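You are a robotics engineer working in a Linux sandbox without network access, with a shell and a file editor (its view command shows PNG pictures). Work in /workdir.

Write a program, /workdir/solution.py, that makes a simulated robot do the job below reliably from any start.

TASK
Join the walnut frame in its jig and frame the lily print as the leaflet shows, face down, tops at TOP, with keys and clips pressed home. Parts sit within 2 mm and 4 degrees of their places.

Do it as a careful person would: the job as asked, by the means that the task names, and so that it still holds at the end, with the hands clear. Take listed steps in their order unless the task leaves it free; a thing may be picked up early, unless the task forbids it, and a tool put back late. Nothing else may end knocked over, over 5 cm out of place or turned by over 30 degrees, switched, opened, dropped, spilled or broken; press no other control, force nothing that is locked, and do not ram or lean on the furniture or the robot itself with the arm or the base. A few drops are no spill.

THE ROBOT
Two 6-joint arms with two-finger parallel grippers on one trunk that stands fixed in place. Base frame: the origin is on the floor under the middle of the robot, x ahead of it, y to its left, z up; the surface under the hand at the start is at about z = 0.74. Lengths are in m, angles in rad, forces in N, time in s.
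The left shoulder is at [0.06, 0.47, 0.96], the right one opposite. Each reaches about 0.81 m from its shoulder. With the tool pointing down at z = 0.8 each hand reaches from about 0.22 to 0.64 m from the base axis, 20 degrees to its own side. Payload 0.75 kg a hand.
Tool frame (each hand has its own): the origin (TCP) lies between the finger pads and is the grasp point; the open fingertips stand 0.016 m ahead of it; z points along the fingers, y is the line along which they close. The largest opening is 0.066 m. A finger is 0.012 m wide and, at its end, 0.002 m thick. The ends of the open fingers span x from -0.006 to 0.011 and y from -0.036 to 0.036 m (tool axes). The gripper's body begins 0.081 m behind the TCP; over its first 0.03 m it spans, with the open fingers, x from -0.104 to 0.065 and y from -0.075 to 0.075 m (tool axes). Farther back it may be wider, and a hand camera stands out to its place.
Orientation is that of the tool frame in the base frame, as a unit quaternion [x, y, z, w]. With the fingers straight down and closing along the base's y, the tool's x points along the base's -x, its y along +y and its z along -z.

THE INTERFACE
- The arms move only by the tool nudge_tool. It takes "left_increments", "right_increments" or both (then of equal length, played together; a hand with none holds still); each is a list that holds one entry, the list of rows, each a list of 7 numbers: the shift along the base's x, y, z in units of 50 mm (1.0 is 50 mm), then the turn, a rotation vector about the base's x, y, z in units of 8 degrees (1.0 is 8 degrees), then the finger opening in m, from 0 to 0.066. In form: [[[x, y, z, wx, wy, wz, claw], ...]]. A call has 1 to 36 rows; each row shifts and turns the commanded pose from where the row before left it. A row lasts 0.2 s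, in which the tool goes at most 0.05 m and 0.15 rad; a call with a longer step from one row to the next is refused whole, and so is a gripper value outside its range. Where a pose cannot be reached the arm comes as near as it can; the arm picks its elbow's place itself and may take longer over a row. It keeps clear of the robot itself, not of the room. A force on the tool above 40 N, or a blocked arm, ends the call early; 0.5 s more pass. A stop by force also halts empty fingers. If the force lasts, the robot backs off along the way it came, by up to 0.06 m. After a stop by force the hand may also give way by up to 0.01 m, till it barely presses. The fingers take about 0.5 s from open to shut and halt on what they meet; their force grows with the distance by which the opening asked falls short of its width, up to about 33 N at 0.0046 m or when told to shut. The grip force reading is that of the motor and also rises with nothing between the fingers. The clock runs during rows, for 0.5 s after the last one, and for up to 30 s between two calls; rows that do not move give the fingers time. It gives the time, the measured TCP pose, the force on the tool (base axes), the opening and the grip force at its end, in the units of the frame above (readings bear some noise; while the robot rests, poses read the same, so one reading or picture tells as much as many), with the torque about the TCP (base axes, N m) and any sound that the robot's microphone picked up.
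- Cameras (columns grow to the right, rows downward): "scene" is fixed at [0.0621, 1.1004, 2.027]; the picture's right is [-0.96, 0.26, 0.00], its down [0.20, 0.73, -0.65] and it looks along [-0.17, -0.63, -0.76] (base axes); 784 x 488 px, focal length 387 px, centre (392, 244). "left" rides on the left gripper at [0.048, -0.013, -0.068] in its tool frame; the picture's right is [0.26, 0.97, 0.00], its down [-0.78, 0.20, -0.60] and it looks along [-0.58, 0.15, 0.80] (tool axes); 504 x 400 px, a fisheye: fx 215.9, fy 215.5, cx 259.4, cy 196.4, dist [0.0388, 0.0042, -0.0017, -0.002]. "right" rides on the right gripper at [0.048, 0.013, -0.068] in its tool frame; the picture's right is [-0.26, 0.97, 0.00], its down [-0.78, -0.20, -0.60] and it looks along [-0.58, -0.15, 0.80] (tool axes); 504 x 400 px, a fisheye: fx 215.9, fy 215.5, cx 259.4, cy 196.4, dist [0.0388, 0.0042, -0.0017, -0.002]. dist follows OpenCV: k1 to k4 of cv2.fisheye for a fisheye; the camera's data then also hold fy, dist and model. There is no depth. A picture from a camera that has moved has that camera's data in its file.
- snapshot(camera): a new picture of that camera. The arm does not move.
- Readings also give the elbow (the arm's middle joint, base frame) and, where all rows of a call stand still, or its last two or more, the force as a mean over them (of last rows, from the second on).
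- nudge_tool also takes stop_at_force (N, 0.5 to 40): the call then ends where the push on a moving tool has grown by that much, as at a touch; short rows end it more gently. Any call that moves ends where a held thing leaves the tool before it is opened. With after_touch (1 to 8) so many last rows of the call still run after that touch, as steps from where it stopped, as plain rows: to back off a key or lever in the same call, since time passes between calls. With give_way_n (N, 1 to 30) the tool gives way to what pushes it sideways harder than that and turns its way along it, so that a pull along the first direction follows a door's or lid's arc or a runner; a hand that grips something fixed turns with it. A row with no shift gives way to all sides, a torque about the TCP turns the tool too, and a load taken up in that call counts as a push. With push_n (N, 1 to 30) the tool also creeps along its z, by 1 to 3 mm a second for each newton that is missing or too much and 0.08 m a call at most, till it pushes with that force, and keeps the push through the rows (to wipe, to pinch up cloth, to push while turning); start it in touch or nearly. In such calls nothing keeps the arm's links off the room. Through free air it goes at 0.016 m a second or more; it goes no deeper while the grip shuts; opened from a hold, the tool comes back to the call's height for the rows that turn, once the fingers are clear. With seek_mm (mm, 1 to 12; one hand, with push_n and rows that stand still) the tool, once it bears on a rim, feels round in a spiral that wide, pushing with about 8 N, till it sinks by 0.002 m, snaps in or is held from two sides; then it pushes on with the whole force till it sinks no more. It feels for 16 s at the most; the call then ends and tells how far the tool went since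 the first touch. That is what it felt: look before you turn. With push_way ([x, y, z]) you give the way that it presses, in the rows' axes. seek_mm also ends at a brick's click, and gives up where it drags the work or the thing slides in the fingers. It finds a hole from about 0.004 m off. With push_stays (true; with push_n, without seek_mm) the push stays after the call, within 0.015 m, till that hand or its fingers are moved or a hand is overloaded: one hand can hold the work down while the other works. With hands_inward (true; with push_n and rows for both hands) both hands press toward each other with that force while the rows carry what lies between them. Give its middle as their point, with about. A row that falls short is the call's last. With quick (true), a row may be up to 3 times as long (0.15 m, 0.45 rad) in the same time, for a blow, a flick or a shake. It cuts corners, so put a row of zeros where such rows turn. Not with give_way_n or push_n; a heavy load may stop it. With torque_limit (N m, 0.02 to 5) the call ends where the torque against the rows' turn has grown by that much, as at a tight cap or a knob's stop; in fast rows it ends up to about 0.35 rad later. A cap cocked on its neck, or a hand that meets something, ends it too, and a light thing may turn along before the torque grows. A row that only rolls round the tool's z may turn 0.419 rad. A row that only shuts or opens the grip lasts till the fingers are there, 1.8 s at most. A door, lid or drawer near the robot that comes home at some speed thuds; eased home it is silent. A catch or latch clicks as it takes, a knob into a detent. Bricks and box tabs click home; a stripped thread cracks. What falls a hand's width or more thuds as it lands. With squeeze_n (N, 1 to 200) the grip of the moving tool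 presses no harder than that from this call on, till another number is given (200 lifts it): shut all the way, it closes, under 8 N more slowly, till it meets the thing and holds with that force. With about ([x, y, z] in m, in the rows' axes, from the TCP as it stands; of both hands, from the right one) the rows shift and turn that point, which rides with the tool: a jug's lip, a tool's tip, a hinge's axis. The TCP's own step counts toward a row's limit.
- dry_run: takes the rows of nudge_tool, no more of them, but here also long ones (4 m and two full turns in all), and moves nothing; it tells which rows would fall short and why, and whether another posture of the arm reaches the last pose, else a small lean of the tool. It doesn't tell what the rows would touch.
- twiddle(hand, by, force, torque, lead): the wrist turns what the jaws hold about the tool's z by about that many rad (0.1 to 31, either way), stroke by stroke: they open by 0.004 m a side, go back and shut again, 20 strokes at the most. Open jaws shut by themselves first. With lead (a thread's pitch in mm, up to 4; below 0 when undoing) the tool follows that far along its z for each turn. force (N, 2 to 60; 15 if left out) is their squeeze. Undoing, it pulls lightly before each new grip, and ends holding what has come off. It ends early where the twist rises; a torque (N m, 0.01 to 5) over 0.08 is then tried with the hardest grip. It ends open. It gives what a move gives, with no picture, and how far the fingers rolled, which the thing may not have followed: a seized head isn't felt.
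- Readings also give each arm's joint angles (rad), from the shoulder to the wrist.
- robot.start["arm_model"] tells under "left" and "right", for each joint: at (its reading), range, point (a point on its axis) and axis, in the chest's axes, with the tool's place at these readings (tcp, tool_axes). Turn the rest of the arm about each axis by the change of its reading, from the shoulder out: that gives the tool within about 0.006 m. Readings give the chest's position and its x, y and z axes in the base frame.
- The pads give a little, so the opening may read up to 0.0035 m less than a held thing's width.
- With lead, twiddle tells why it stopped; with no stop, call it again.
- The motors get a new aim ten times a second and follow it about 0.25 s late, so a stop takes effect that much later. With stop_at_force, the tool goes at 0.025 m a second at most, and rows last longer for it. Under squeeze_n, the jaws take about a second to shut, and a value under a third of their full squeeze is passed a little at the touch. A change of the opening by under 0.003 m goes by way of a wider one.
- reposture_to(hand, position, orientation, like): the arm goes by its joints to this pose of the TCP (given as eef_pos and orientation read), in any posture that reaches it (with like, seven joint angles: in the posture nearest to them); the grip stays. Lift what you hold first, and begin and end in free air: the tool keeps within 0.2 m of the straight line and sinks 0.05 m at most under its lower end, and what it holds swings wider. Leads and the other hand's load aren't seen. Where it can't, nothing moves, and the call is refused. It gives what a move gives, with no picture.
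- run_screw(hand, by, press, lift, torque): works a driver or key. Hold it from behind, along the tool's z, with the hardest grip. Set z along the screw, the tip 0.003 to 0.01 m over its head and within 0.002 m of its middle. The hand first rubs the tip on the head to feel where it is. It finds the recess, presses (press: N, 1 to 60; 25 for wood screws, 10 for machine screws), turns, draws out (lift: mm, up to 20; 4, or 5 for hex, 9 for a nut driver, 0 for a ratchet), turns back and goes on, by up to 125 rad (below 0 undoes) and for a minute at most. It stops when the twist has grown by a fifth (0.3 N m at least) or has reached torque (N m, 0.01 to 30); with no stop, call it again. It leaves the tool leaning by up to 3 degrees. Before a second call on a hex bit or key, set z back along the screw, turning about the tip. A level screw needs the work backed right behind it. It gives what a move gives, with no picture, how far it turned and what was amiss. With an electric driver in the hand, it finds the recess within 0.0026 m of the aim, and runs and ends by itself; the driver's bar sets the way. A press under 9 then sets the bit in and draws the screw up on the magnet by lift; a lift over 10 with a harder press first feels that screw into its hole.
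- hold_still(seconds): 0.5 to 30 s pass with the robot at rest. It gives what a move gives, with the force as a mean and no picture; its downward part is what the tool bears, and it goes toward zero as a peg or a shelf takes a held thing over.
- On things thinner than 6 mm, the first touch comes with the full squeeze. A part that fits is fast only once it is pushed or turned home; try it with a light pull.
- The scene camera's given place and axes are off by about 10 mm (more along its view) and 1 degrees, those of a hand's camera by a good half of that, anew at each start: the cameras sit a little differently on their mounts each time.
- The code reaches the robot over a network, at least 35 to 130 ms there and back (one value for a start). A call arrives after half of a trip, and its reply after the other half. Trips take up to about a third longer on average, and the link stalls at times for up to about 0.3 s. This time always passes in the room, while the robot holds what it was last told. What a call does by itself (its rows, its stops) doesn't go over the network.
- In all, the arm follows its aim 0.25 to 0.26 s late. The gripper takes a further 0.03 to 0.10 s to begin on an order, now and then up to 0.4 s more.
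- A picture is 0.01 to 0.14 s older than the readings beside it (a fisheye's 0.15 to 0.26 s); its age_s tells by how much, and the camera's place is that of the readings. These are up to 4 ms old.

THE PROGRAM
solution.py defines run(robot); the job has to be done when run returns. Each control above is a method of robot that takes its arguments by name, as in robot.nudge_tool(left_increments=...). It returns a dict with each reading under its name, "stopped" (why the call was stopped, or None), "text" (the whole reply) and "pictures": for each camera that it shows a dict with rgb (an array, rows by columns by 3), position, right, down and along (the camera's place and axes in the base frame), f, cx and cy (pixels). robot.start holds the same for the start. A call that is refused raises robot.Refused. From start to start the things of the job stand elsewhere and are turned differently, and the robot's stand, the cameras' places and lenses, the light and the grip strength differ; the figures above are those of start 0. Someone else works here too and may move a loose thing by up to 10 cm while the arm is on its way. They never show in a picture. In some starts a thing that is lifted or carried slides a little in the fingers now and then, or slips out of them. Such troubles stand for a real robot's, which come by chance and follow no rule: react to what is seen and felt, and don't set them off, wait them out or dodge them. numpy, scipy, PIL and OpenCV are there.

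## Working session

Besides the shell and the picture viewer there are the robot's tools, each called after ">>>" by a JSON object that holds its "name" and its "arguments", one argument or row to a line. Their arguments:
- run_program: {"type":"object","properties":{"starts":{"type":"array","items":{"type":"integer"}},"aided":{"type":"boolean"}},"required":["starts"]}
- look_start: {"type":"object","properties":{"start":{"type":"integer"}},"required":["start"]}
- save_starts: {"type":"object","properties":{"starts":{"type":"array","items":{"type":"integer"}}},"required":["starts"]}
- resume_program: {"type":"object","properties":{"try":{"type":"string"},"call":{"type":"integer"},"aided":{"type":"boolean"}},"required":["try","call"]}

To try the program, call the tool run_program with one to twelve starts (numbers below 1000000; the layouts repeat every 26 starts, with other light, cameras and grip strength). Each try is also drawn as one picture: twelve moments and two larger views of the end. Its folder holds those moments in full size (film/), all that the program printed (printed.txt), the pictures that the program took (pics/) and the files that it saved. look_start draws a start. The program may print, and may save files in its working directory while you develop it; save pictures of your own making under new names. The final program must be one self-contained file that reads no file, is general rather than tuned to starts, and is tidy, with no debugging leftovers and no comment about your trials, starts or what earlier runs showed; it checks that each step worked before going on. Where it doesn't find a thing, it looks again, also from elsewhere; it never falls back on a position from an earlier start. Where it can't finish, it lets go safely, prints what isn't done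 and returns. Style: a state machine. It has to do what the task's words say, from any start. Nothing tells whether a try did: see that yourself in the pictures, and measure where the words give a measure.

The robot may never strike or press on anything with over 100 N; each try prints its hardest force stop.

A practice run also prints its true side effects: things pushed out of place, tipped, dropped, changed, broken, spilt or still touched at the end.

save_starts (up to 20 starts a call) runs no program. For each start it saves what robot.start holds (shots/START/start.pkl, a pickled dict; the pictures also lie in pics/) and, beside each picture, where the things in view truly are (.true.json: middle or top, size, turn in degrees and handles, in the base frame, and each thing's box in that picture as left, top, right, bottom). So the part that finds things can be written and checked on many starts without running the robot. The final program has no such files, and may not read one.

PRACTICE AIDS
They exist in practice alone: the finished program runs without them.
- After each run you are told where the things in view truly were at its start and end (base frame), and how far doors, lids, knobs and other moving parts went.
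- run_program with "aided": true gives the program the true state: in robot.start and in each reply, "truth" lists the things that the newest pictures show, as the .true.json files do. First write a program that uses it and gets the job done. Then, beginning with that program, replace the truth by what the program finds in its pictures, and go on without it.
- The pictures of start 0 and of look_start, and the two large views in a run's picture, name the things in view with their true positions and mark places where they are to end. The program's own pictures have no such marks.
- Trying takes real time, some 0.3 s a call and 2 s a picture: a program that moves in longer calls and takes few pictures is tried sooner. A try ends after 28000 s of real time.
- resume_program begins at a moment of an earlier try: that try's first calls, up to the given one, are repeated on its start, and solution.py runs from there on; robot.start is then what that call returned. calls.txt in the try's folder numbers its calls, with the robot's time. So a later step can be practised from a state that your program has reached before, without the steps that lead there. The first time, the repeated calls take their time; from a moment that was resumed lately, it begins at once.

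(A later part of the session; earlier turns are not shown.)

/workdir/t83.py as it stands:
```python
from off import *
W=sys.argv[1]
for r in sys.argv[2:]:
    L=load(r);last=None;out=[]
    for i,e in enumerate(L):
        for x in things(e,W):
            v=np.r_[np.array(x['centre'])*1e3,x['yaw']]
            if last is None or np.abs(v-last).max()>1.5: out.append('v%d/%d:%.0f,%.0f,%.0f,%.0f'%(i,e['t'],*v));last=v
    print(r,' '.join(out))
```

```bash
cd /workdir; cat src/h_job.py
```

```text
# ----------------------------------------------------------------- the job

SEATS = RAIL_SEATS + KEY_SEATS + SHEET_SEATS + CLIP_SEATS
PLUG_DEPTH = 7 * MM    # to which the fingers put a key or clip into its hole
STAND_ANGLE = 55       # at which they stand a sheet in the frame


def far_edge(shape):
    return np.array([shape.high[0], 0, shape.low[2]])


# The poses, in the frame of its seat, in which the fingers let go of a part.
RELEASES = {
    RAIL: [pose(0.7 * MM * Z)],
    KEY: [flat(0, 0, 16 * MM - PLUG_DEPTH, spin) for spin in (0, 180)],
    CLIP: [pose()],
    **{shape: [shifted(turned_about(pose(), far_edge(shape), turn(Y, STAND_ANGLE)), -5.5 * MM * X)] for shape in SHEETS},
}

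# The ways in which a part can rest on a level surface, each with the number of turns that set it upright.
RESTS = {
    RAIL: [(turn(X, 0), 0), (turn(X, 90), 1), (turn(X, -90), 1), (turn(X, 180), 2)],
    KEY: [(turn(X, 0), 0), (turn(X, 90), 1), (turn(X, -90), 1), (turn(X, 180), 2), (turn(Y, 90), 2), (turn(Y, -90), 2)],
    CLIP: [(turn(Y, 17), 0), (turn(X, 100), 1), (turn(X, -100), 1), (turn(X, 180), 2)],
}


def tipping(part, rest):
    """The pose, relative to a rest, in which a part is let go: a rail that has far to roll is stood on an edge."""
    if part.shape is not RAIL or part.pose[2, :3] @ rest[2] > 0.6:
        return pose()
    roll = turn(X, np.sign(np.cross(part.pose[2, :3], rest[2])[0]) * (42 if rest[2, 2] > 0.5 else 32))
    return turned_about(pose(), min(RAIL.vertices, key=(rest[2] @ roll).dot), roll)


class Job(Bench):
    """The handling of the parts."""

    def __init__(self, robot):
        super().__init__(robot)
        self.snapped, self.pressings = {}, Counter()
        self.board_drawn, self.dead_ends = False, 0

    def seat_targets(self, shape):
        seats = [seat for seat in SEATS if seat.shape is shape and seat not in self.fitted]
        return [Target(self.place_of(seat) @ release, seat, release, 0)
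                for seat in (seats[:1] if shape is RAIL else seats) for release in RELEASES[shape]]

    def rest_targets(self, part, turns_left):
        """Poses on the jig, and for a rail also on its board, in which a part can be set down for a new hold."""
        floor = self.jig.pose @ pose(Z * (40 if SHEET_SEATS[-1] in self.fitted else 23.3) * MM)
        others = [body for body in self.frame(SHEET_SEATS) + self.loose if body is not part]
        spots = [(floor, 0, 0)]
        if part.shape is not RAIL:
            spots += [(floor, x, y) for x, y in arc(0, 0, 0.035, (90, 180, 270))]
        elif TRAY in self.boards:
            spots += product([self.boards[TRAY].pose @ pose(Z * TRAY.high[2])], (0, -0.05), (0.08, 0.04, 0, -0.04, -0.08))
        rests = [(R, tipping(part, R)) for R, turns in RESTS[part.shape] if turns == turns_left]
        for (R, local), (floor, x, y), degrees in product(rests, spots, range(0, 360, 15)):
            T = pose(rotation=turn(Z, degrees) @ R) @ pose(-part.shape.middle)
            T = floor @ shifted(T, (x, y, -apply(T, part.shape.vertices)[:, 2].min()))
            if (all(separation(part.shape, T, *body, 0.015) >= 0.015 for body in others)
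                    and separation(part.shape, T, *self.jig, MM) > -MM):
                yield Target(T @ local, None, local, 5 * np.hypot(x, y))

    def aim_of(self, target):
        """Where a target is by the latest look."""
        return self.place_of(target.seat) @ target.local if target.seat else target.pose

    def plan(self, part):
        """The next move for a part: to its seat, or else to a rest from which it is nearer to that; None if there is none."""
        shape, obstacles, hole = part.shape, self.things(part), self.seat_holding(part)
        seats = [target for target in self.seat_targets(shape) if hole in (None, target.seat)]

        def holds(body, turns_left):
            grasps = [grasp for grasp in FITTING_GRASPS[shape] + TURNING_GRASPS[shape] if shape is RAIL
                      or any(R[2] @ grasp.tool[:3, 2] < -0.5 for R, count in RESTS[shape] if count == turns_left)]
            return list(pickups(self.arms, body, grasps, obstacles))

        def to_seat(body):
            return next(moves(list(pickups(self.arms, body, FITTING_GRASPS[shape], obstacles)), seats, obstacles), None)

        def onward_cost(body, turns_left):
            move = to_seat(body)
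            if move or not turns_left:
                return move.cost if move else np.inf
            easiest = min((move.cost for move in holds(body, turns_left - 1)), default=np.inf)
            return easiest + (10 * turns_left if turns_left < turns else 100)

        lying = part if shape in SHEETS else self.grounded(part)
        direct = to_seat(lying)
        if shape in SHEETS or hole or (direct and direct.cost < (8 if shape is RAIL else 5.5)):
            return direct
        turns = max(RESTS[shape], key=lambda rest: rest[0][2] @ part.pose[2, :3])[1]
        options = [direct] if direct else []
        for turns_left in range(turns + 1):
            tried = []
            for move in islice(moves(holds(lying, turns_left), list(self.rest_targets(part, turns_left)), obstacles), 400):
                if len(tried) < 12 and not any(gap(move.target.pose, T)[1] < 20 for T in tried):
                    tried.append(move.target.pose)
                    rested = Body(shape, move.target.pose @ inv(move.target.local))
                    # A clip that is stood up by its ends is apt to topple.
                    risk = 4 * (shape is CLIP and not turns_left and abs(move.grasp.tool[0, 1]) > 0.9)
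                    options.append(move._replace(cost=0.5 * move.cost + 2 + risk + onward_cost(rested, turns_left)))
            if any(move.cost < 9 for move in options):
                break
        return min((move for move in options if move.cost < np.inf), key=lambda move: move.cost, default=None)

    def rake(self, arm, part):
        """Draws a part that offers no hold toward the open, with the fingertips on its leading half."""
        obstacles, corners = self.things(part), apply(part.pose, part.shape.vertices)
        top = corners[corners[:, 2] > corners[:, 2].max() - 0.1 * part.shape.radius]

        def contact(by):
            return 0.6 * top.mean(axis=0) + 0.4 * max(top, key=by.dot)

        def room(by):
            fingers = min(clearance(pose(contact(by) + share * by - DOWN @ TIP, DOWN), 0, obstacles, limit=MM) for share in (0.5, 1))
            return fingers / MM + sum(max(separation(part.shape, shifted(part.pose, share * by + 3 * MM * Z), *body, 0.15), 0) ** 0.25
                                      for share in (0.5, 1) for body in obstacles)

        by = max((np.array([x, y, 0]) for x, y in arc(0, 0, 0.025, range(0, 360, 15))), key=room)
        self.touch(arm, contact(by), 2.5)
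        arm.drag(by)
        arm.rise(0.03)
        part.pose = shifted(part.pose, 0.6 * by)

    @staticmethod
    def close_on(part, move):
        """Takes the open fingers the last way to a part and shuts them on it."""
        arm, width, T = move.arm, move.grasp.width, part.pose @ move.approach
        near = backed(T, 0.014 if 4 * MM < width < 20 * MM else 0.02)
        arm.line(near)
        arm.settle(near, (move.opening - width) / 5, 4 * MM)
        arm.line(T, speed=0.03)
        if (T - arm.tool)[:3, 3] @ T[:3, 2] > 6 * MM:
            arm.line(backed(arm.tool, 0.03))
            raise Setback("the fingers have met something on their way to a part")
        arm.settle(T, 0.7 * MM + width / 30, 1.2 * MM)
        arm.set_opening(0)
        if not max(width - (4 if width < 20 * MM else 2.5) * MM, EMPTY) < arm.width < width + 2 * MM:
            arm.set_opening(move.opening)
            arm.line(backed(T, 0.03))
            raise Setback("the fingers did not close on a part as expected")

    def grip(self, part, move):
        """Takes hold of a part, after a last look at whether it still lies there."""
        arm, grasp = move.arm, move.grasp
        arm.opening = move.opening
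        self.go(arm, backed(part.pose @ move.approach, 0.03))
        if part.shape in SHEETS:
            self.track_sheets([arm.look()])
        else:
            views = [arm.look()]
            fit = despite_glare(lambda: refit(part.shape, part.pose, views, spread(1, 0.6, 0.5, 1.5), good=0.4),
                                part.shape, views, part.middle, 0.55)
            if fit.score < 0.3 or gap(fit.pose, part.pose)[0] > 6 * MM:
                raise Setback("a part has been moved")
            part.pose = fit.pose
        self.dead_ends += 1
        self.close_on(part, move)
        self.dead_ends = 0
        self.loose.remove(part)
        # The pads centre the part between them and turn its faces flat against theirs.
        held = inv(arm.tool) @ part.pose
        point = apply(held, apply(grasp.tool, TIP))
        held = turned_about(held, point, rot(np.cross(held[:3, :3] @ grasp.tool[:3, 1], Y)))
        self.loads[arm] = Body(part.shape, shifted(held, -point[1] * Y))

    def let_go(self, arm, back=0.012):
        """Opens the fingers, draws them back and lifts them."""
        arm.set_opening(min(arm.width + 0.01, WIDE_OPEN))
        arm.line(backed(arm.tool, back), shifted(backed(arm.tool, back + 3 * MM), 0.015 * Z))

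    def leave(self, arm, tipping=pose()):
        """Leaves the load lying loose where it is."""
        load, self.loads[arm] = self.loads[arm], None
        self.loose.insert(0, Body(load.shape, arm.tool @ load.pose @ tipping))
        self.let_go(arm, 0.027 if load.shape is RAIL else 0.012)

    def lookout(self, arm, target, height):
        """A tool pose with the load over its target, drawn aside so far that it hides no hole from the camera."""
        load = self.loads[arm]
        T = shifted(self.aim_of(target) @ inv(load.pose), height * Z)
        if target.seat and load.shape in SOCKETS:
            hole = apply(self.place_of(target.seat), SOCKETS[load.shape].vertices)
            for _ in range(8):
                eye = apply(T, arm.mount[:3, 3])
                if any(shape.hides(apply(inv(at), eye), apply(inv(at), hole), 2 * MM).any()
                       for shape, at in hand_at(T, arm.width, load) if shape is not PALM):
                    T = shifted(T, -6 * MM * unit(T[:3, 0] * (1, 1, 0)))
        return T

    def hover(self, arm, target, *heights):
        """Brings the load over a target and measures both; gives the tool pose that puts it there."""
        views = []
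        for height in heights:
            T = self.lookout(arm, target, height)
            if gap(arm.tool, T)[0] < 0.06 and gap(arm.tool, T)[1] < 25 and arm.straight([arm.tool, T]):
                arm.line(T)
            else:
                self.go(arm, T)
            views.append(arm.look())
            self.check_hold(arm)
            if target.seat:
                self.track_load(arm, views[-1])
                self.track_jig(views)
            else:
                with suppress(Setback):    # some of the holds for turning a part hide it
                    self.track_load(arm, views[-1])
        if target.seat in KEY_SEATS + CLIP_SEATS:
            self.track_socket(views[-1], target.seat)
        T = self.aim_of(target) @ inv(self.loads[arm].pose)
        if clearance(shifted(T, 2.5 * MM * Z), arm.width, self.things(), limit=MM) < 0 or not arm.straight([arm.tool, T]):
            raise Setback("a part has slid too far in the fingers")
        return T

    def misfit(self, arm, target):
        """The held part's pose in the frame of its target, by a new look."""
        self.track_load(arm, arm.look())
        return inv(self.aim_of(target)) @ arm.tool @ self.loads[arm].pose

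    def set_down(self, arm, target):
        T = self.hover(arm, target, 0.04)
        arm.line(T, speed=0.03)
        arm.settle(T, 3 * MM, MM)
        self.leave(arm, inv(target.local))

    def lower_rail(self, arm, target):
        """Comes down outside the neighbours' mitres, closes up to them over the fences and sinks between these."""
        along = across = 0
        for _ in range(4):
            T = self.hover(arm, target, 0.08, 0.035)
            for out, up in ((5, 19), (0.5, 18), (0.3, 0)):
                stop = shifted(T, self.place_of(target.seat)[:3, :3] @ (along, across - out, up) * MM)
                arm.line(stop, speed=0.03)
                if arm.tool[2, 3] < stop[2, 3] + 5 * MM:
                    arm.settle(stop, (0.7 + 0.3 * out) * MM)
            ends = apply(self.misfit(arm, target), [(-0.1, 0, 0), (0.1, 0, 0)])[:, 2]
            if ends.max() < 6 * MM:
                return
            along += np.clip((ends[0] - ends[1]) / (3 * MM), -1.7, 1.7)
            across += 1.5 if ends.min() > 9.5 * MM else -1.5 if ends.min() > 4 * MM else 0
            arm.rise(0.04)
        raise Setback("a rail does not sink into the jig")

    def jig_pull(self):
        """The shift that brings the jig within good reach, as far as the bench's edge and the things beside it allow."""
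        best = np.maximum((max(0.42, self.edge + 0.12), -0.045, np.inf), self.home[:3, 3] - (0.1, 0.036, 0))
        pull = np.minimum(best - self.jig.pose[:3, 3], 0)
        while pull[1] < 0 and any(separation(JIG, shifted(self.jig.pose, share * pull), *body, 4 * MM) < 4 * MM
                                  for share in (0.5, 1) for body in self.things(self.jig)):
            pull[1] = min(pull[1] + 3 * MM, 0)
        return pull

    def seat_rail(self, arm, target):
        """Lays a rail into the jig; the first one also serves to draw the jig nearer."""
        self.lower_rail(arm, target)
        pull = np.zeros(3) if self.fitted else self.jig_pull()
        if norm(pull) > 0.015:
            arm.drag(MM * Z + pull)
            self.jig.pose = shifted(self.jig.pose, pull)
            arm.line(shifted(arm.tool, 2 * MM * X), shifted(arm.tool, 2 * MM * X + 0.04 * Z))
            self.lower_rail(arm, target)
        self.note_fitted(target.seat, arm)
        self.let_go(arm)

    def plug(self, arm, target):
        """Sets a key or clip into its hole, feeling round for it if need be."""
        load = self.loads[arm]
        for radius, first in ((1.1 * MM, 0), (1.3 * MM, 60), (2.2 * MM, 30)):
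            T = self.hover(arm, target, 0.027)
            T = shifted(T, -T[:3, 2] * (1.5, 1.5, 0) * MM)    # leaning fingers slide ahead as they press
            above, snaps = shifted(T, (PLUG_DEPTH + 2 * MM) * Z), arm.snaps
            arm.line(shifted(above, 5 * MM * Z), above, speed=0.03)
            arm.settle(above, 0.7 * MM, point=apply(load.pose, Z * load.shape.low[2]))
            if arm.feel_in(T, [(0, 0)] + arc(0, 0, radius, range(first, 360, 120 if radius < 2 * MM else 60)), 3.4 * MM):
                break
            arm.rise(0.01)
        else:
            raise Setback("a part does not find its hole")
        self.note_fitted(target.seat, arm)
        if arm.snaps == snaps:
            arm.push(*((shifted(arm.tool, -0.01 * Z), 12) if load.shape is CLIP else (shifted(arm.tool, -2 * MM * Z), 4)))
        arm.relax()
        self.let_go(arm)
        self.snapped[target.seat] = arm.snaps > snaps

    def straighten(self, arm, seat):
        """Turns the gripped clip in its hole till its tongue points inward."""
        clip = arm.tool @ self.loads[arm].pose
        self.note_fitted(seat, arm)
        turns = np.linspace(0, heading(inv(clip) @ self.place_of(seat)), 7)
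        arm.line(*[turned_about(arm.tool, clip[:3, 3], turn(Z, degrees)) for degrees in turns[1:]], speed=0.03)
        self.let_go(arm)

    def stand_sheet(self, arm, target):
        """Stands a sheet on its far edge in the frame: one corner first, which then slides up to its rail."""
        load, watcher = self.loads[arm], self.other(arm)
        watcher.opening = WIDE_OPEN
        self.views(watcher, apply(self.jig.pose, (0.04, -0.02, 0.04)), [(0.27, 35, 55, -20)])
        watcher.play([watcher.aim])
        empty = watcher.look()
        self.track_jig([empty])
        seat = self.place_of(target.seat)
        ahead, aside = seat[:3, 0], seat[:3, 1] * arm.side
        corner = apply(seat, far_edge(load.shape)) + load.shape.high[1] * aside
        standing = shifted(self.aim_of(target), -MM * Z)
        canted = shifted(turned_about(standing, corner, turn(np.cross(Z, aside), 4)), Z * (TABLE + 0.036 - corner[2]))

        def holding(T, by):
            return shifted(T, by * MM) @ inv(load.pose)

        arm.reset_aim()
        if not self.travel(arm, holding(canted, 35 * Z)):
            raise Setback("the %s arm finds no way" % arm.hand)
        self.watch_sheet(arm, empty)
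        arm.line(holding(canted, 13 * Z - 4 * aside), speed=0.03)
        self.watch_sheet(arm, empty)
        arm.line(holding(canted, -4 * aside), speed=0.03)
        arm.line(holding(canted, 4 * aside), holding(standing, 4 * aside), speed=0.02)
        arm.line(holding(standing, 5 * ahead), speed=0.02)

    def lay_sheet(self, arm, target):
        """Lets a standing sheet down on the lower finger, and slips that out from under it."""
        self.stand_sheet(arm, target)
        shape, seat, T = self.loads[arm].shape, self.place_of(target.seat), arm.tool
        self.note_fitted(target.seat, arm)
        arm.set_opening(0.05)
        fingertip = TIP - np.sign(T[2, 1]) * 0.025 * Y
        steep = pose(rotation=tool_axes(seat[:3, :3] @ (0.28, -0.36 * arm.side, -0.9), T[:3, 1]))
        stops = []
        for share in np.linspace(0, 1, 7):
            R = between(T, steep, share)[:3, :3]
            leaning = turned_about(pose(), far_edge(shape), turn(Y, 10 + (STAND_ANGLE - 22) * (1 - share)))
            stops.append(pose(apply(seat @ leaning, far_edge(shape) * (-1, 1, 1)) - R @ (fingertip - 0.015 * Z), R))
        low = shifted(stops[-1], Z * (TABLE + 0.046 - apply(stops[-1], fingertip)[2]))
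        arm.line(*stops[:-1], low, speed=0.05)
        arm.line(shifted(low, -0.018 * seat[:3, 0]), speed=0.008)
        arm.rise(0.04)

    def touch(self, arm, point, force):
        """Presses the shut fingertips on what lies at about a point; gives the height at which they meet it."""
        def stance(lean, swing, roll):
            R = viewpoint(arm, point, 0, lean, swing, roll)[:3, :3]
            T = pose(point - R @ TIP + Z * 1.8 * MM * np.sin(np.radians(lean)), R)
            return effort(arm, shifted(T, 0.02 * Z)) + (abs(swing) + abs(roll - 90)) / 10, T

        stances = sorted(starmap(stance, product(range(0, 50, 5), (0, 45, -45, 90, -90), (90, 0))), key=lambda pair: pair[0])
        T = next((T for cost, T in stances if cost < np.inf
                  and all(separation(PALM, T, *body, 0.01) > 8 * MM for body in self.things())), None)
        if T is None:
            raise Setback("the %s hand has no room to press on a part" % arm.hand)
        above = shifted(T, 0.016 * Z)
        if arm.opening or gap(arm.tool, above)[0] > 0.2 or gap(arm.tool, above)[1] > 50:
            arm.opening = 0
            self.go(arm, shifted(above, 0.015 * Z))
        arm.line(shifted(arm.tool, Z * max(above[2, 3] - arm.tool[2, 3], 0)), above, speed=0.1)
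        arm.push(shifted(T, -0.012 * Z), force, stride=5 * MM)
        return arm.tool[2, 3] - T[2, 3]

    def bed_sheet(self, seat):
        """Feels whether a sheet lies flat in the frame, and slides it toward its low side till it does."""
        arm, corners = self.right, np.array([(-1, 1, 0), (1, -1, 0), (1, 1, 0), (-1, -1, 0)])
        for attempt in range(8):
            T = self.place_of(seat)
            heights = []
            for corner in corners:
                heights.append(self.touch(arm, apply(T, 0.055 * corner + Z * seat.shape.high[2]), 3))
                if len(heights) == 2 and max(heights) < 2 * MM:
                    return arm.rise(0.03)
            slope = np.array(heights) @ corners
            downhill = unit(-slope if norm(slope) > 2.5 * MM else corners[(attempt + 1) % 4])
            self.touch(arm, apply(T, 0.035 * downhill + Z * seat.shape.high[2]), 2.5)
            arm.drag(T[:3, :3] @ downhill * 0.008)
            arm.rise(0.03)
        raise Setback("a sheet does not sink into the frame")

    def press_home(self, arm, seat):
        """Presses on a key or clip in its hole; tells whether it snaps in, or else lies low and goes no deeper."""
        snaps = arm.snaps
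        self.pressings[seat] += 1
        for aside in (0, 4 * MM, -4 * MM):
            proud = self.touch(arm, apply(self.place_of(seat), (aside, 0, seat.shape.high[2])), 16)
            self.snapped[seat] = arm.snaps > snaps
            if self.snapped[seat] or abs(proud) > 4 * MM:
                break
        arm.rise(0.03)
        return -4 * MM < proud < (4 if self.snapped[seat] else min(self.pressings[seat], 3)) * MM

    def secure(self, seat):
        """Makes sure of a part that has been put in; one that is not right counts as loose again."""
        if seat.shape in SHEETS:
            return self.bed_sheet(seat)
        arm = self.fitters[seat]
        arm.opening = WIDE_OPEN
        check = {RAIL: self.check_rail, KEY: self.check_key, CLIP: self.check_clip}[seat.shape]
        if not (check(arm, seat) and (seat.shape is RAIL or self.snapped.get(seat) or self.press_home(arm, seat))):
            self.loose.insert(0, Body(seat.shape, self.jig.pose @ self.fitted.pop(seat)))
            raise Setback("a part is not home")

    def draw_board(self):
        """Draws the sheet board a little nearer by the ribs of an empty slot, with all that is on it."""
        arm, board = self.left, self.boards[BOARD]
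        move = min(pickups([arm], board, RIB_GRASPS, self.things(board)), key=lambda move: move.cost, default=None)
        if not move:
            raise Setback("there is no way to take hold of the sheet board")
        arm.opening = move.opening
        self.go(arm, backed(board.pose @ move.approach, 0.04))
        self.close_on(board, move)
        start, self.board_drawn = arm.tool, True
        arm.drag(-0.04 * X)
        for body in [board] + [body for body in self.loose if separation(*body, *board, 4 * MM) < 4 * MM]:
            body.pose = shifted(body.pose, (arm.tool - start)[:3, 3] * (1, 1, 0))
        arm.relax()
        arm.set_opening(move.opening)
        arm.rise(0.04)

    def push_jig_back(self):
        """Pushes the jig toward where it stood, with the open fingers on its near edge."""
        arm, jig = self.right, self.jig.pose
        R = jig[:3, :3] @ DOWN
        touching = pose(apply(jig, (JIG.low[0] - 0.008, 0, 6 * MM)) - R @ TIP, R)
        self.go(arm, shifted(touching, 0.06 * Z - 0.014 * X))
        arm.line(shifted(touching, -0.014 * X))
        arm.push(shifted(touching, ((self.home - jig)[0, 3] - 7 * MM, 0, -3 * MM)), 18, X, stride=8 * MM)
        self.jig.pose = shifted(jig, X * max((arm.tool - touching)[0, 3], 0))
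        arm.line(shifted(arm.tool, -0.008 * X), shifted(arm.tool, 0.07 * Z - 0.008 * X))

    def make_way(self, arm, part):
        """A part that offers no hold is measured once more, then doubted and sought anew, then raked free."""
        self.dead_ends += 1
        if part.shape not in SHEETS and self.dead_ends == 2:
            self.forget(part)
        elif part.shape not in SHEETS and self.dead_ends > 2:
            self.dead_ends = 0
            self.rake(arm, part)

    def fetch(self, part):
        """Measures a loose part, picks it up and gives its target; one that is found standing in its hole stays there."""
        arm = self.nearer_arm(part.middle)
        for _ in range(2):
            arm.opening = WIDE_OPEN
            self.study(arm, part)
            seat = self.seat_holding(part)
            if seat and (seat in self.fitted or not self.askew(part, seat)):
                self.loose.remove(part)
                return self.note_fitted(seat, arm)
            move = self.plan(part) if self.dead_ends < 3 or part.shape in SHEETS or seat else None
            if not move:
                self.make_way(arm, part)
                raise Setback("there is no way to take hold of a part")
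            if move.arm is arm:
                break
            arm = move.arm
        self.grip(part, move)
        if seat:
            return self.straighten(arm, seat)
        arm.rise(0.04)
        return move.target

    def new_target(self, arm, seats):
        """Where the part can go as it sits in the fingers now: to one of the seats, or else to a rest on the jig."""
        load = self.loads[arm]
        hold = Move(0, arm, Grasp(inv(load.pose), arm.width, 0), None, None, None)
        hanging = Body(load.shape, pose(rotation=DOWN) @ load.pose)
        choices = [seats] + [list(self.rest_targets(hanging, turns)) for turns in range(3)]
        return next((move.target for targets in choices for move in moves([hold], targets, self.things())), None)

    def put_down(self, arm):
        """Lowers the load onto whatever is under it, and lets go."""
        T = arm.tool
        while (clearance(shifted(T, -0.01 * Z), arm.width, self.things(), self.loads[arm]) > 0
               and arm.straight([T, shifted(T, -0.01 * Z)])):
            T = shifted(T, -0.004 * Z)
        arm.line(T)
        arm.push(shifted(T, -0.02 * Z), 2)
        self.leave(arm)
```

```bash
cd /workdir; cat src/i_run.py; python3 t83.py "retaining clip" 039_start66 | tail -40
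```

```text
# ------------------------------------------------------- the state machine

State = Enum("State", "CALIBRATE SURVEY CHOOSE SEARCH DRAW_BOARD PICK PLACE SECURE RETURN_JIG FINISH RECOVER GIVE_UP DONE")
PART_NAMES = {RAIL: "rail", KEY: "key", PANE: "pane", PRINT: "print", BACK: "back", CLIP: "clip"}
PATIENCE = 24    # setbacks and new holds that one part may cost


class Framer:
    """Works through the leaflet's steps. Each state is a method that returns the next state."""

    def __init__(self, robot, job):
        self.troubles, self.job = (Setback, robot.Refused), job
        self.calibrated, self.secured = [], []
        self.part = self.target = self.reason = None
        self.attempts = self.searches = self.placings = self.pushes = 0

    def run(self, state=State.CALIBRATE):
        while state is not State.DONE:
            try:
                state = getattr(self, state.name.lower())()
            except self.troubles as trouble:
                self.reason, self.attempts = trouble, self.attempts + 1
                state = State.RECOVER if self.attempts < PATIENCE else State.GIVE_UP

    def wanted(self):
        return next((seat.shape for seat in SEATS if seat not in self.job.fitted), None)

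    def carrier(self):
        return next((arm for arm, load in self.job.loads.items() if load), None)

    def calibrate(self):
        for arm in self.job.arms:
            arm.reset_aim()
        for arm in self.job.arms:
            if arm not in self.calibrated:
                self.job.calibrate(arm)
                self.calibrated.append(arm)
        return State.SURVEY

    def survey(self):
        job = self.job
        job.loose = []
        job.note_parts(RAIL, job.survey_right())
        views = job.survey_left()
        for shape in (KEY, CLIP):
            job.note_parts(shape, views)
        job.unexplored = []
        return State.CHOOSE

    def choose(self):
        if self.job.unexplored:
            return State.CALIBRATE
        if any(seat not in self.secured for seat in self.job.fitted):
            return State.SECURE
        if not self.wanted():
            return State.RETURN_JIG
        # One that lies on the jig goes first, as it may be in the others' way.
        self.part = max((body for body in self.job.loose if body.shape is self.wanted()), key=self.job.on_jig, default=None)
        if not self.part or self.job.lost:
            return State.SEARCH
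        far = self.part.shape is BACK and self.part.middle[0] > 0.645
        return State.DRAW_BOARD if far and not self.job.board_drawn and self.attempts < 3 else State.PICK

    def draw_board(self):
        self.job.left.opening = WIDE_OPEN
        self.job.study(self.job.left, self.part)
        self.job.draw_board()
        return State.CHOOSE

    def search(self):
        """Looks for a missing part: where it was lost, then all over the bench."""
        job, shape = self.job, self.wanted()
        surveys = [job.survey_left, lambda: job.survey_spot(job.jig.middle), job.survey_right]
        spot = job.lost.pop() if job.lost else None
        if shape in SHEETS:
            job.survey_left()
        elif spot is not None:
            job.note_parts(shape, job.survey_spot(spot))
        else:
            self.searches += 1
            job.note_parts(shape, surveys[(-self.searches if shape is RAIL else self.searches - 1) % 3]())
        if not any(body.shape is shape for body in job.loose):
            raise Setback("a %s is not to be found" % PART_NAMES[shape])
        return State.CHOOSE

    def pick(self):
        job = self.job
        # Should this part make trouble, the others get their turn first.
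        job.loose.sort(key=lambda body: body is self.part)
        self.target, self.placings = None, 0
        self.target = job.fetch(self.part)
        return State.PLACE if self.target else State.CHOOSE

    def place(self):
        job, arm, shape = self.job, self.carrier(), self.part.shape
        self.placings += 1
        if shape in SHEETS:
            self.target = job.seat_targets(shape)[0]
        elif self.placings > 4:
            self.target = None
        elif self.placings > 1 or not self.target:
            self.target = job.new_target(arm, job.seat_targets(shape) if self.placings < 3 else [])
        if not self.target:
            job.put_down(arm)
        elif not self.target.seat:
            job.set_down(arm, self.target)
            self.attempts += 1
        else:
            (job.seat_rail if shape is RAIL else job.lay_sheet if shape in SHEETS else job.plug)(arm, self.target)
        return State.CHOOSE if self.attempts < PATIENCE else State.GIVE_UP

    def secure(self):
        seat = next(seat for seat in self.job.fitted if seat not in self.secured)
        self.job.secure(seat)
        self.secured.append(seat)
        self.attempts = self.searches = self.job.sidestep[:] = 0
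        return State.CHOOSE

    def return_jig(self):
        job = self.job
        job.right.opening = WIDE_OPEN
        job.find_jig_again(job.right)
        if job.home[0, 3] - job.jig.pose[0, 3] > 0.018 + 0.003 * self.pushes:
            if self.pushes < 3:
                self.pushes += 1
                job.push_jig_back()
                return State.RETURN_JIG
            print("Not done: the jig does not go back to its place.")
        return State.FINISH

    def finish(self):
        for arm in self.job.arms:
            self.job.park(arm)
        return State.DONE

    def recover(self):
        """Gets the hands into free air and notes what they have lost; the next looks are from elsewhere."""
        job = self.job
        job.sidestep[:] = 9 * np.cos(2.4 * self.attempts), 24 * np.sin(2.4 * self.attempts)
        for arm in job.arms:
            if not job.loads[arm] and not arm.opening and arm.width > MM:
                arm.set_opening(min(arm.width + 0.01, WIDE_OPEN))
            arm.reset_aim()
            job.check_hold(arm)
            if clearance(arm.tool, arm.width, job.things(), job.loads[arm]) < 0.012:
                arm.rise(0.03)
        if job.jig_in_doubt and not job.unexplored:
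            with suppress(Setback):
                job.find_jig_again(job.left if job.loads[job.left] and self.part.shape not in SHEETS else job.right)
        return State.PLACE if self.carrier() else State.CHOOSE

    def give_up(self):
        job = self.job
        steps = [partial(job.put_down, arm) for arm in job.arms if job.loads[arm]]
        steps += [self.return_jig] if job.fitted else []
        for step in steps + [partial(job.park, arm) for arm in job.arms]:
            try:
                step()
            except self.troubles as trouble:
                print("While clearing up: %s." % trouble)
        missing = Counter(PART_NAMES[seat.shape] for seat in SEATS if seat not in self.secured)
        undone = ", ".join("%s x %d" % item for item in missing.items()) or "clearing up"
        print("Gave up: %s. Not done: %s." % (self.reason, undone))
        return State.DONE


def run(robot):
    Framer(robot, Job(robot)).run()
039_start66 v0/4:477,361,753,-2 v0/4:478,274,761,-90 v0/4:478,224,761,-90 v1/10:477,361,753,-2 v1/10:478,274,761,-90 v1/10:478,224,761,-90 v1/10:519,160,756,-176 v2/15:477,361,753,-2 v2/15:478,274,761,-90 v2/15:478,224,761,-90 v3/18:477,361,753,-2 v3/18:478,274,761,-90 v3/18:478,224,761,-90 v4/24:477,361,753,-2 v4/24:478,274,761,-90 v4/24:478,224,761,-90 v4/24:519,160,756,-176 v5/27:477,361,753,-2 v5/27:478,274,761,-90 v5/27:478,224,761,-90 v6/33:477,361,753,-2 v6/33:478,274,761,-90 v6/33:478,224,761,-90 v6/33:519,160,756,-176 v7/36:477,361,753,-2 v7/36:478,274,761,-90 v7/36:478,224,761,-90 v7/36:519,160,756,-176 v8/40:477,361,753,-2 v8/40:478,274,761,-90 v8/40:478,224,761,-90 v8/40:519,160,756,-176 v9/40:478,224,761,-90 v9/40:519,160,756,-176 v10/46:477,361,753,-2 v10/46:478,274,761,-90 v10/46:478,224,761,-90 v10/46:519,160,756,-176 v11/49:477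,361,753,-2 v11/49:478,274,761,-90 v11/49:478,224,761,-90 v11/49:519,160,756,-176 v12/53:478,224,761,-90 v12/53:519,160,756,-176 v13/58:478,224,761,-90 v13/58:519,160,756,-176 v14/62:478,274,761,-90 v14/62:478,224,761,-90 v14/62:519,160,756,-176 v15/66:478,224,761,-90 v15/66:519,160,756,-176 v16/70:478,274,761,-90 v16/70:478,224,761,-90 v16/70:519,160,756,-176 v17/73:478,274,761,-90 v17/73:478,224,761,-90 v17/73:519,160,756,-176 v18/76:478,224,761,-90 v18/76:519,160,756,-176 v19/79:478,224,761,-90 v19/79:519,160,756,-176 v20/83:478,224,761,-90 v20/83:519,160,756,-176 v21/85:478,224,761,-90 v21/85:519,160,756,-176 v22/97:477,361,753,-2 v22/97:478,274,761,-90 v22/97:478,224,761,-90 v22/97:519,160,756,-176 v23/102:477,361,753,-2 v23/102:478,274,761,-90 v23/102:478,224,761,-90 v23/102:519,160,756,-176 v24/104:477,361,753,-2 v24/104:478,274,761,-90 v24/104:478,224,761,-90 v25/107:477,361,753,-2 v25/107:478,274,761,-90 v25/107:478,224,761,-90 v25/107:519,160,756,-176 v26/111:478,274,761,-90 v26/111:478,224,761,-90 v26/111:519,160,756,-176 v27/118:478,274,761,-90 v27/118:478,224,761,-90 v27/118:519,160,756,-176 v28/121:478,274,761,-90 v28/121:478,224,761,-90 v28/121:519,160,756,-176 v29/125:478,274,761,-90 v29/125:478,224,761,-90 v29/125:519,160,756,-176 v30/138:478,274,761,-90 v30/138:478,224,761,-90 v30/138:519,160,756,-176 v31/140:478,274,761,-90 v31/140:478,224,761,-90 v31/140:519,160,756,-176 v32/155:478,274,761,-90 v32/155:478,224,761,-90 v32/155:519,160,756,-176 v33/159:478,274,761,-90 v33/159:478,224,761,-90 v33/159:519,160,756,-176 v34/162:478,274,761,-90 v34/162:478,224,761,-90 v34/162:519,160,756,-176 v35/174:478,274,761,-90 v35/174:478,224,761,-90 v35/174:519,160,756,-176 v36/186:478,274,761,-90 v36/186:478,224,761,-90 v36/186:519,160,756,-176 v37/188:478,274,761,-90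 v37/188:478,224,761,-90 v37/188:519,160,756,-176 v38/204:478,274,761,-90 v38/204:478,224,761,-90 v38/204:519,160,756,-176 v39/209:478,274,761,-90 v39/209:478,224,761,-90 v39/209:519,160,756,-176 v40/211:478,274,761,-90 v40/211:478,224,761,-90 v40/211:519,160,756,-176 v41/227:478,274,761,-90 v41/227:478,224,761,-90 v41/227:519,160,756,-176 v42/236:478,274,761,-90 v42/236:478,224,761,-90 v42/236:519,160,756,-176 v43/241:478,274,761,-90 v43/241:478,224,761,-90 v43/241:519,160,756,-176 v44/244:478,274,761,-90 v44/244:478,224,761,-90 v44/244:519,160,756,-176 v45/248:478,274,761,-90 v45/248:478,224,761,-90 v45/248:519,160,756,-176 v46/264:477,361,753,-2 v46/264:478,274,761,-90 v46/264:478,224,761,-90 v46/264:519,160,756,-176 v47/267:477,361,753,-2 v47/267:478,274,761,-90 v47/267:478,224,761,-90 v47/267:519,160,756,-176 v48/278:477,361,753,-2 v48/278:478,274,761,-90 v48/278:478,224,761,-90 v48/278:519,160,756,-176 v49/287:478,274,761,-90 v49/287:478,224,761,-90 v49/287:519,160,756,-176 v50/291:478,274,761,-90 v50/291:478,224,761,-90 v50/291:519,160,756,-176 v51/294:478,274,761,-90 v51/294:478,224,761,-90 v51/294:519,160,756,-176 v52/301:478,274,761,-90 v52/301:478,224,761,-90 v52/301:519,160,756,-176 v53/321:478,274,761,-90 v53/321:478,224,761,-90 v53/321:519,160,756,-176 v54/323:478,274,761,-90 v54/323:478,224,761,-90 v54/323:519,160,756,-176 v55/336:478,274,761,-90 v55/336:478,224,761,-90 v55/336:519,160,756,-176 v56/344:478,274,761,-90 v56/344:478,224,761,-90 v56/344:519,160,756,-176 v57/348:478,274,761,-90 v57/348:478,224,761,-90 v57/348:519,160,756,-176 v58/351:478,274,761,-90 v58/351:478,224,761,-90 v58/351:519,160,756,-176 v59/358:477,361,753,-2 v59/358:478,274,761,-90 v59/358:478,224,761,-90 v59/358:519,160,756,-176 v60/377:478,274,761,-90 v60/377:478,224,761,-90 v60/377:519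,160,756,-176 v61/379:478,274,761,-90 v61/379:478,224,761,-90 v61/379:519,160,756,-176 v62/382:478,274,761,-90 v62/382:478,224,761,-90 v62/382:519,160,756,-176 v63/386:478,274,761,-90 v63/386:478,224,761,-90 v63/386:519,160,756,-176 v64/389:478,274,761,-90 v64/389:478,224,761,-90 v64/389:519,160,756,-176 v65/392:478,274,761,-90 v65/392:478,224,761,-90 v65/392:519,160,756,-176 v66/402:478,274,761,-90 v66/402:478,224,761,-90 v66/402:519,160,756,-176 v67/412:477,361,753,-2 v67/412:478,274,761,-90 v67/412:478,224,761,-90 v67/412:519,160,756,-176 v68/415:478,274,761,-90 v68/415:478,224,761,-90 v68/415:519,160,756,-176 v69/433:478,274,761,-90 v69/433:478,224,761,-90 v69/433:519,160,756,-176 v70/444:478,274,761,-90 v70/444:478,224,761,-90 v70/444:519,160,756,-176 v71/452:477,361,753,-2 v71/452:478,274,761,-90 v71/452:478,224,761,-90 v71/452:519,160,756,-176 v72/459:477,361,753,-2 v72/459:478,274,761,-90 v72/459:478,224,761,-90 v72/459:519,160,756,-176 v73/463:477,361,753,-2 v73/463:478,274,761,-90 v73/463:478,224,761,-90 v73/463:519,160,756,-176 v74/471:478,274,761,-90 v74/471:478,224,761,-90 v74/471:519,160,756,-176 v75/487:478,274,761,-90 v75/487:478,224,761,-90 v75/487:519,160,756,-176 v76/499:478,274,761,-90 v76/499:478,224,761,-90 v76/499:519,160,756,-176 v77/516:477,361,753,-2 v77/516:478,274,761,-90 v77/516:478,224,761,-90 v77/516:519,160,756,-176 v78/522:477,361,753,-2 v78/522:478,274,761,-90 v78/522:478,224,761,-90 v78/522:519,160,756,-176 v79/526:477,361,753,-2 v79/526:478,274,761,-90 v79/526:478,224,761,-90 v79/526:519,160,756,-176 v80/534:478,274,761,-90 v80/534:478,224,761,-90 v80/534:519,160,756,-176 v81/551:479,274,761,-90 v81/551:479,224,761,-90 v81/551:519,160,756,-176 v82/566:477,361,753,-2 v82/566:479,274,761,-90 v82/566:479,224,761,-90 v82/566:519,160,756,-176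 v83/570:479,274,761,-90 v83/570:479,224,761,-90 v83/570:519,160,756,-176 v84/573:479,224,761,-90 v84/573:519,160,756,-176 v85/582:477,361,753,-2 v85/582:479,274,761,-90 v85/582:479,224,761,-90 v85/582:519,160,756,-176 v86/596:479,224,761,-90 v88/618:519,160,756,-176 v89/623:479,274,761,-90 v89/623:479,224,761,-90 v89/623:519,160,756,-176 v91/636:477,361,753,-2 v91/636:479,274,761,-90 v91/636:479,224,761,-90 v91/636:519,160,756,-176 v92/650:479,274,761,-90 v92/650:479,224,761,-90 v92/650:519,160,756,-176 v94/667:479,274,761,-90 v94/667:479,224,761,-90 v94/667:519,160,756,-176 v99/724:479,274,761,-90 v99/724:479,224,761,-90 v100/731:477,361,753,-2 v100/731:479,274,761,-90 v100/731:479,224,761,-90 v100/731:519,160,756,-176 v101/734:479,274,761,-90 v101/734:479,224,761,-90 v101/734:519,160,756,-176 v102/742:479,274,761,-90 v102/742:519,160,756,-176 v104/773:477,361,753,-2 v104/773:479,274,761,-90 v104/773:479,224,761,-90 v104/773:519,160,756,-176 v105/778:479,274,761,-90 v105/778:479,224,761,-90 v105/778:519,160,756,-176 v106/780:479,224,761,-90 v106/780:519,160,756,-176 v109/824:479,224,761,-90 v109/824:519,160,756,-176 v110/845:479,224,761,-90 v110/845:519,160,756,-176 v111/850:479,224,761,-90 v111/850:519,160,756,-176 v112/853:479,274,761,-90 v112/853:479,224,761,-90 v112/853:519,160,756,-176 v113/864:479,224,761,-90 v113/864:519,160,756,-176 v114/884:477,361,753,-2 v114/884:479,274,761,-90 v114/884:479,224,761,-90 v114/884:519,160,756,-176 v115/899:477,361,753,-2 v115/899:479,274,761,-90 v115/899:479,224,761,-90 v115/899:519,160,756,-176 v116/903:477,361,753,-2 v116/903:479,274,761,-90 v116/903:479,224,761,-90 v116/903:519,160,756,-176 v117/906:477,361,753,-2 v117/906:479,274,761,-90 v117/906:479,224,761,-90 v117/906:519,160,756,-176 v118/911:477,361,753,-2 v118/911:479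,274,761,-90 v118/911:479,224,761,-90 v118/911:519,160,756,-176 v119/922:477,361,753,-2 v119/922:479,274,761,-90 v119/922:479,224,761,-90 v119/922:519,160,756,-176 v120/936:477,361,753,-2 v120/936:479,274,761,-90 v120/936:479,224,761,-90 v120/936:519,160,756,-176 v121/958:477,361,753,-2 v121/958:479,274,761,-90 v121/958:479,224,761,-90 v121/958:519,160,756,-176 v122/962:477,361,753,-2 v122/962:479,274,761,-90 v122/962:479,224,761,-90 v122/962:519,160,756,-176 v123/973:477,361,753,-2 v123/973:479,274,761,-90 v123/973:479,224,761,-90 v123/973:519,160,756,-176 v124/974:477,361,753,-2 v124/974:479,274,761,-90 v124/974:479,224,761,-90 v124/974:519,160,756,-176 v125/979:477,361,753,-2 v125/979:479,274,761,-90 v125/979:479,224,761,-90 v125/979:519,160,756,-176 v126/982:477,361,753,-2 v126/982:479,274,761,-90 v126/982:479,224,761,-90 v126/982:519,160,756,-176 v127/1035:477,361,753,-2 v127/1035:479,274,761,-90 v127/1035:479,224,761,-90 v127/1035:519,160,756,-176 v128/1039:479,274,761,-90 v128/1039:479,224,761,-90 v128/1039:519,160,756,-176 v129/1053:479,274,761,-90 v129/1053:479,224,761,-90 v129/1053:519,160,756,-176 v130/1054:479,274,761,-90 v130/1054:479,224,761,-90 v130/1054:519,160,756,-176 v131/1060:479,274,761,-90 v131/1060:479,224,761,-90 v131/1060:519,160,756,-176 v132/1062:479,274,761,-90 v132/1062:479,224,761,-90 v132/1062:519,160,756,-176 v133/1113:477,361,753,-2 v133/1113:479,274,761,-90 v133/1113:479,224,761,-90 v133/1113:519,160,756,-176 v134/1143:455,370,748,105 v134/1143:438,274,761,-89 v134/1143:439,224,761,-89 v134/1143:482,161,756,-173 v135/1150:455,370,748,105 v135/1150:438,274,761,-89 v135/1150:439,224,761,-89 v135/1150:482,161,756,-173 v136/1167:455,370,748,105 v136/1167:438,274,761,-89 v136/1167:439,224,761,-89 v136/1167:482,161,756,-173 v137/1168:455,370,748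,105 v137/1168:438,274,761,-89 v137/1168:439,224,761,-89 v137/1168:482,161,756,-173 v138/1174:455,370,748,105 v138/1174:438,274,761,-89 v138/1174:439,224,761,-89 v138/1174:482,161,756,-173 v139/1176:455,370,748,105 v139/1176:438,274,761,-89 v139/1176:439,224,761,-89 v139/1176:482,161,756,-173 v140/1227:438,274,761,-89 v140/1227:439,224,761,-89 v140/1227:482,161,756,-173 v141/1233:455,370,748,105 v141/1233:438,274,761,-89 v141/1233:439,224,761,-89 v141/1233:482,161,756,-173 v142/1236:455,370,748,105 v142/1236:438,274,761,-89 v142/1236:439,224,761,-89 v142/1236:482,161,756,-173 v143/1244:455,370,748,105 v143/1244:438,274,761,-89 v143/1244:439,224,761,-89 v143/1244:482,161,756,-173 v144/1261:455,370,748,105 v144/1261:438,274,761,-89 v144/1261:460,56,813,178 v145/1288:458,20,785,177 v146/1293:455,370,748,105 v146/1293:438,274,761,-89 v146/1293:458,20,785,177 v146/1293:482,161,756,-173 v147/1296:458,20,785,177 v147/1296:482,161,756,-173 v148/1302:455,370,748,105 v148/1302:438,274,761,-89 v148/1302:458,20,785,177 v148/1302:482,161,756,-173 v149/1308:455,370,748,105 v149/1308:438,274,761,-89 v149/1308:482,161,756,-173 v150/1311:455,370,748,105 v150/1311:438,274,761,-89 v151/1318:455,370,748,105 v151/1318:438,274,761,-89 v151/1318:482,161,756,-173 v152/1335:369,-51,812,-93 v153/1355:369,-62,783,-92 v153/1355:458,20,785,177 v154/1359:369,-62,783,-92 v154/1359:458,20,785,177 v154/1359:482,161,756,-173 v155/1362:369,-62,783,-92 v155/1362:458,20,785,177 v156/1369:455,370,745,95 v156/1369:458,20,785,177 v156/1369:482,161,756,-173 v157/1375:455,370,745,95 v158/1378:482,161,756,-173 v159/1389:455,370,745,95 v159/1389:482,161,756,-173 v160/1405:417,-62,827,145 v160/1405:369,-62,783,-92 v160/1405:458,20,785,177 v161/1425:419,-63,789,146 v161/1425:369,-62,783,-92 v161/1425:458,20,785,177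 v161/1425:482,160,756,-173 v162/1430:419,-63,789,146 v162/1430:369,-62,783,-92 v162/1430:458,20,785,177 v162/1430:482,160,756,-173 v163/1433:419,-63,789,146 v163/1433:369,-62,783,-92 v163/1433:458,20,785,177 v163/1433:482,160,756,-173 v164/1436:419,-63,789,146 v164/1436:369,-62,783,-92 v164/1436:458,20,785,177 v165/1452:450,-171,812,-2 v165/1452:369,-62,783,-92 v165/1452:458,20,785,177 v166/1470:451,-151,783,-2 v166/1470:369,-62,783,-92 v166/1470:458,20,785,177 v166/1470:482,160,756,-173 v167/1475:451,-151,783,-2 v167/1475:369,-62,783,-92 v167/1475:458,20,785,177 v167/1475:482,160,756,-173 v168/1478:451,-151,783,-2 v168/1478:369,-62,783,-92 v168/1478:458,20,785,177 v169/1487:451,-151,783,-2 v169/1487:369,-62,783,-92 v169/1487:458,20,785,177 v169/1487:482,160,756,-173 v170/1493:451,-151,783,-2 v170/1493:369,-62,783,-92 v170/1493:482,160,756,-173 v171/1496:451,-151,783,-2 v171/1496:369,-62,783,-92 v171/1496:482,160,756,-173 v172/1504:451,-151,783,-2 v172/1504:369,-62,783,-92 v172/1504:482,160,756,-173 v173/1520:451,-151,783,-2 v173/1520:369,-62,783,-92 v173/1520:458,20,785,177 v173/1520:456,-29,829,13 v174/1535:451,-151,783,-2 v174/1535:369,-62,783,-92 v174/1535:458,20,785,177 v174/1535:454,-32,786,23 v175/1539:369,-62,783,-92 v175/1539:458,20,785,177 v175/1539:454,-32,786,23 v176/1542:369,-62,783,-92 v176/1542:458,20,785,177 v176/1542:454,-32,786,23 v177/1553:451,-151,783,-2 v177/1553:369,-62,783,-92 v177/1553:458,20,785,177 v177/1553:454,-32,786,23 v178/1570:369,-62,783,-92 v178/1570:458,20,785,177 v178/1570:539,-70,810,88 v179/1589:369,-62,783,-92 v179/1589:458,20,785,177 v179/1589:540,-68,785,87 v180/1594:369,-62,783,-92 v180/1594:458,20,785,177 v180/1594:540,-68,785,87 v181/1597:369,-62,783,-92 v181/1597:458,20,785,177 v181/1597:540,-68,785,87 v182/1601:451,-151,783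,-2 v182/1601:369,-62,783,-92 v182/1601:458,20,785,177 v182/1601:540,-68,785,87 v183/1629:542,-154,783,-3 v183/1629:461,-64,783,-92 v183/1629:548,17,785,161 v183/1629:632,-72,785,83
```

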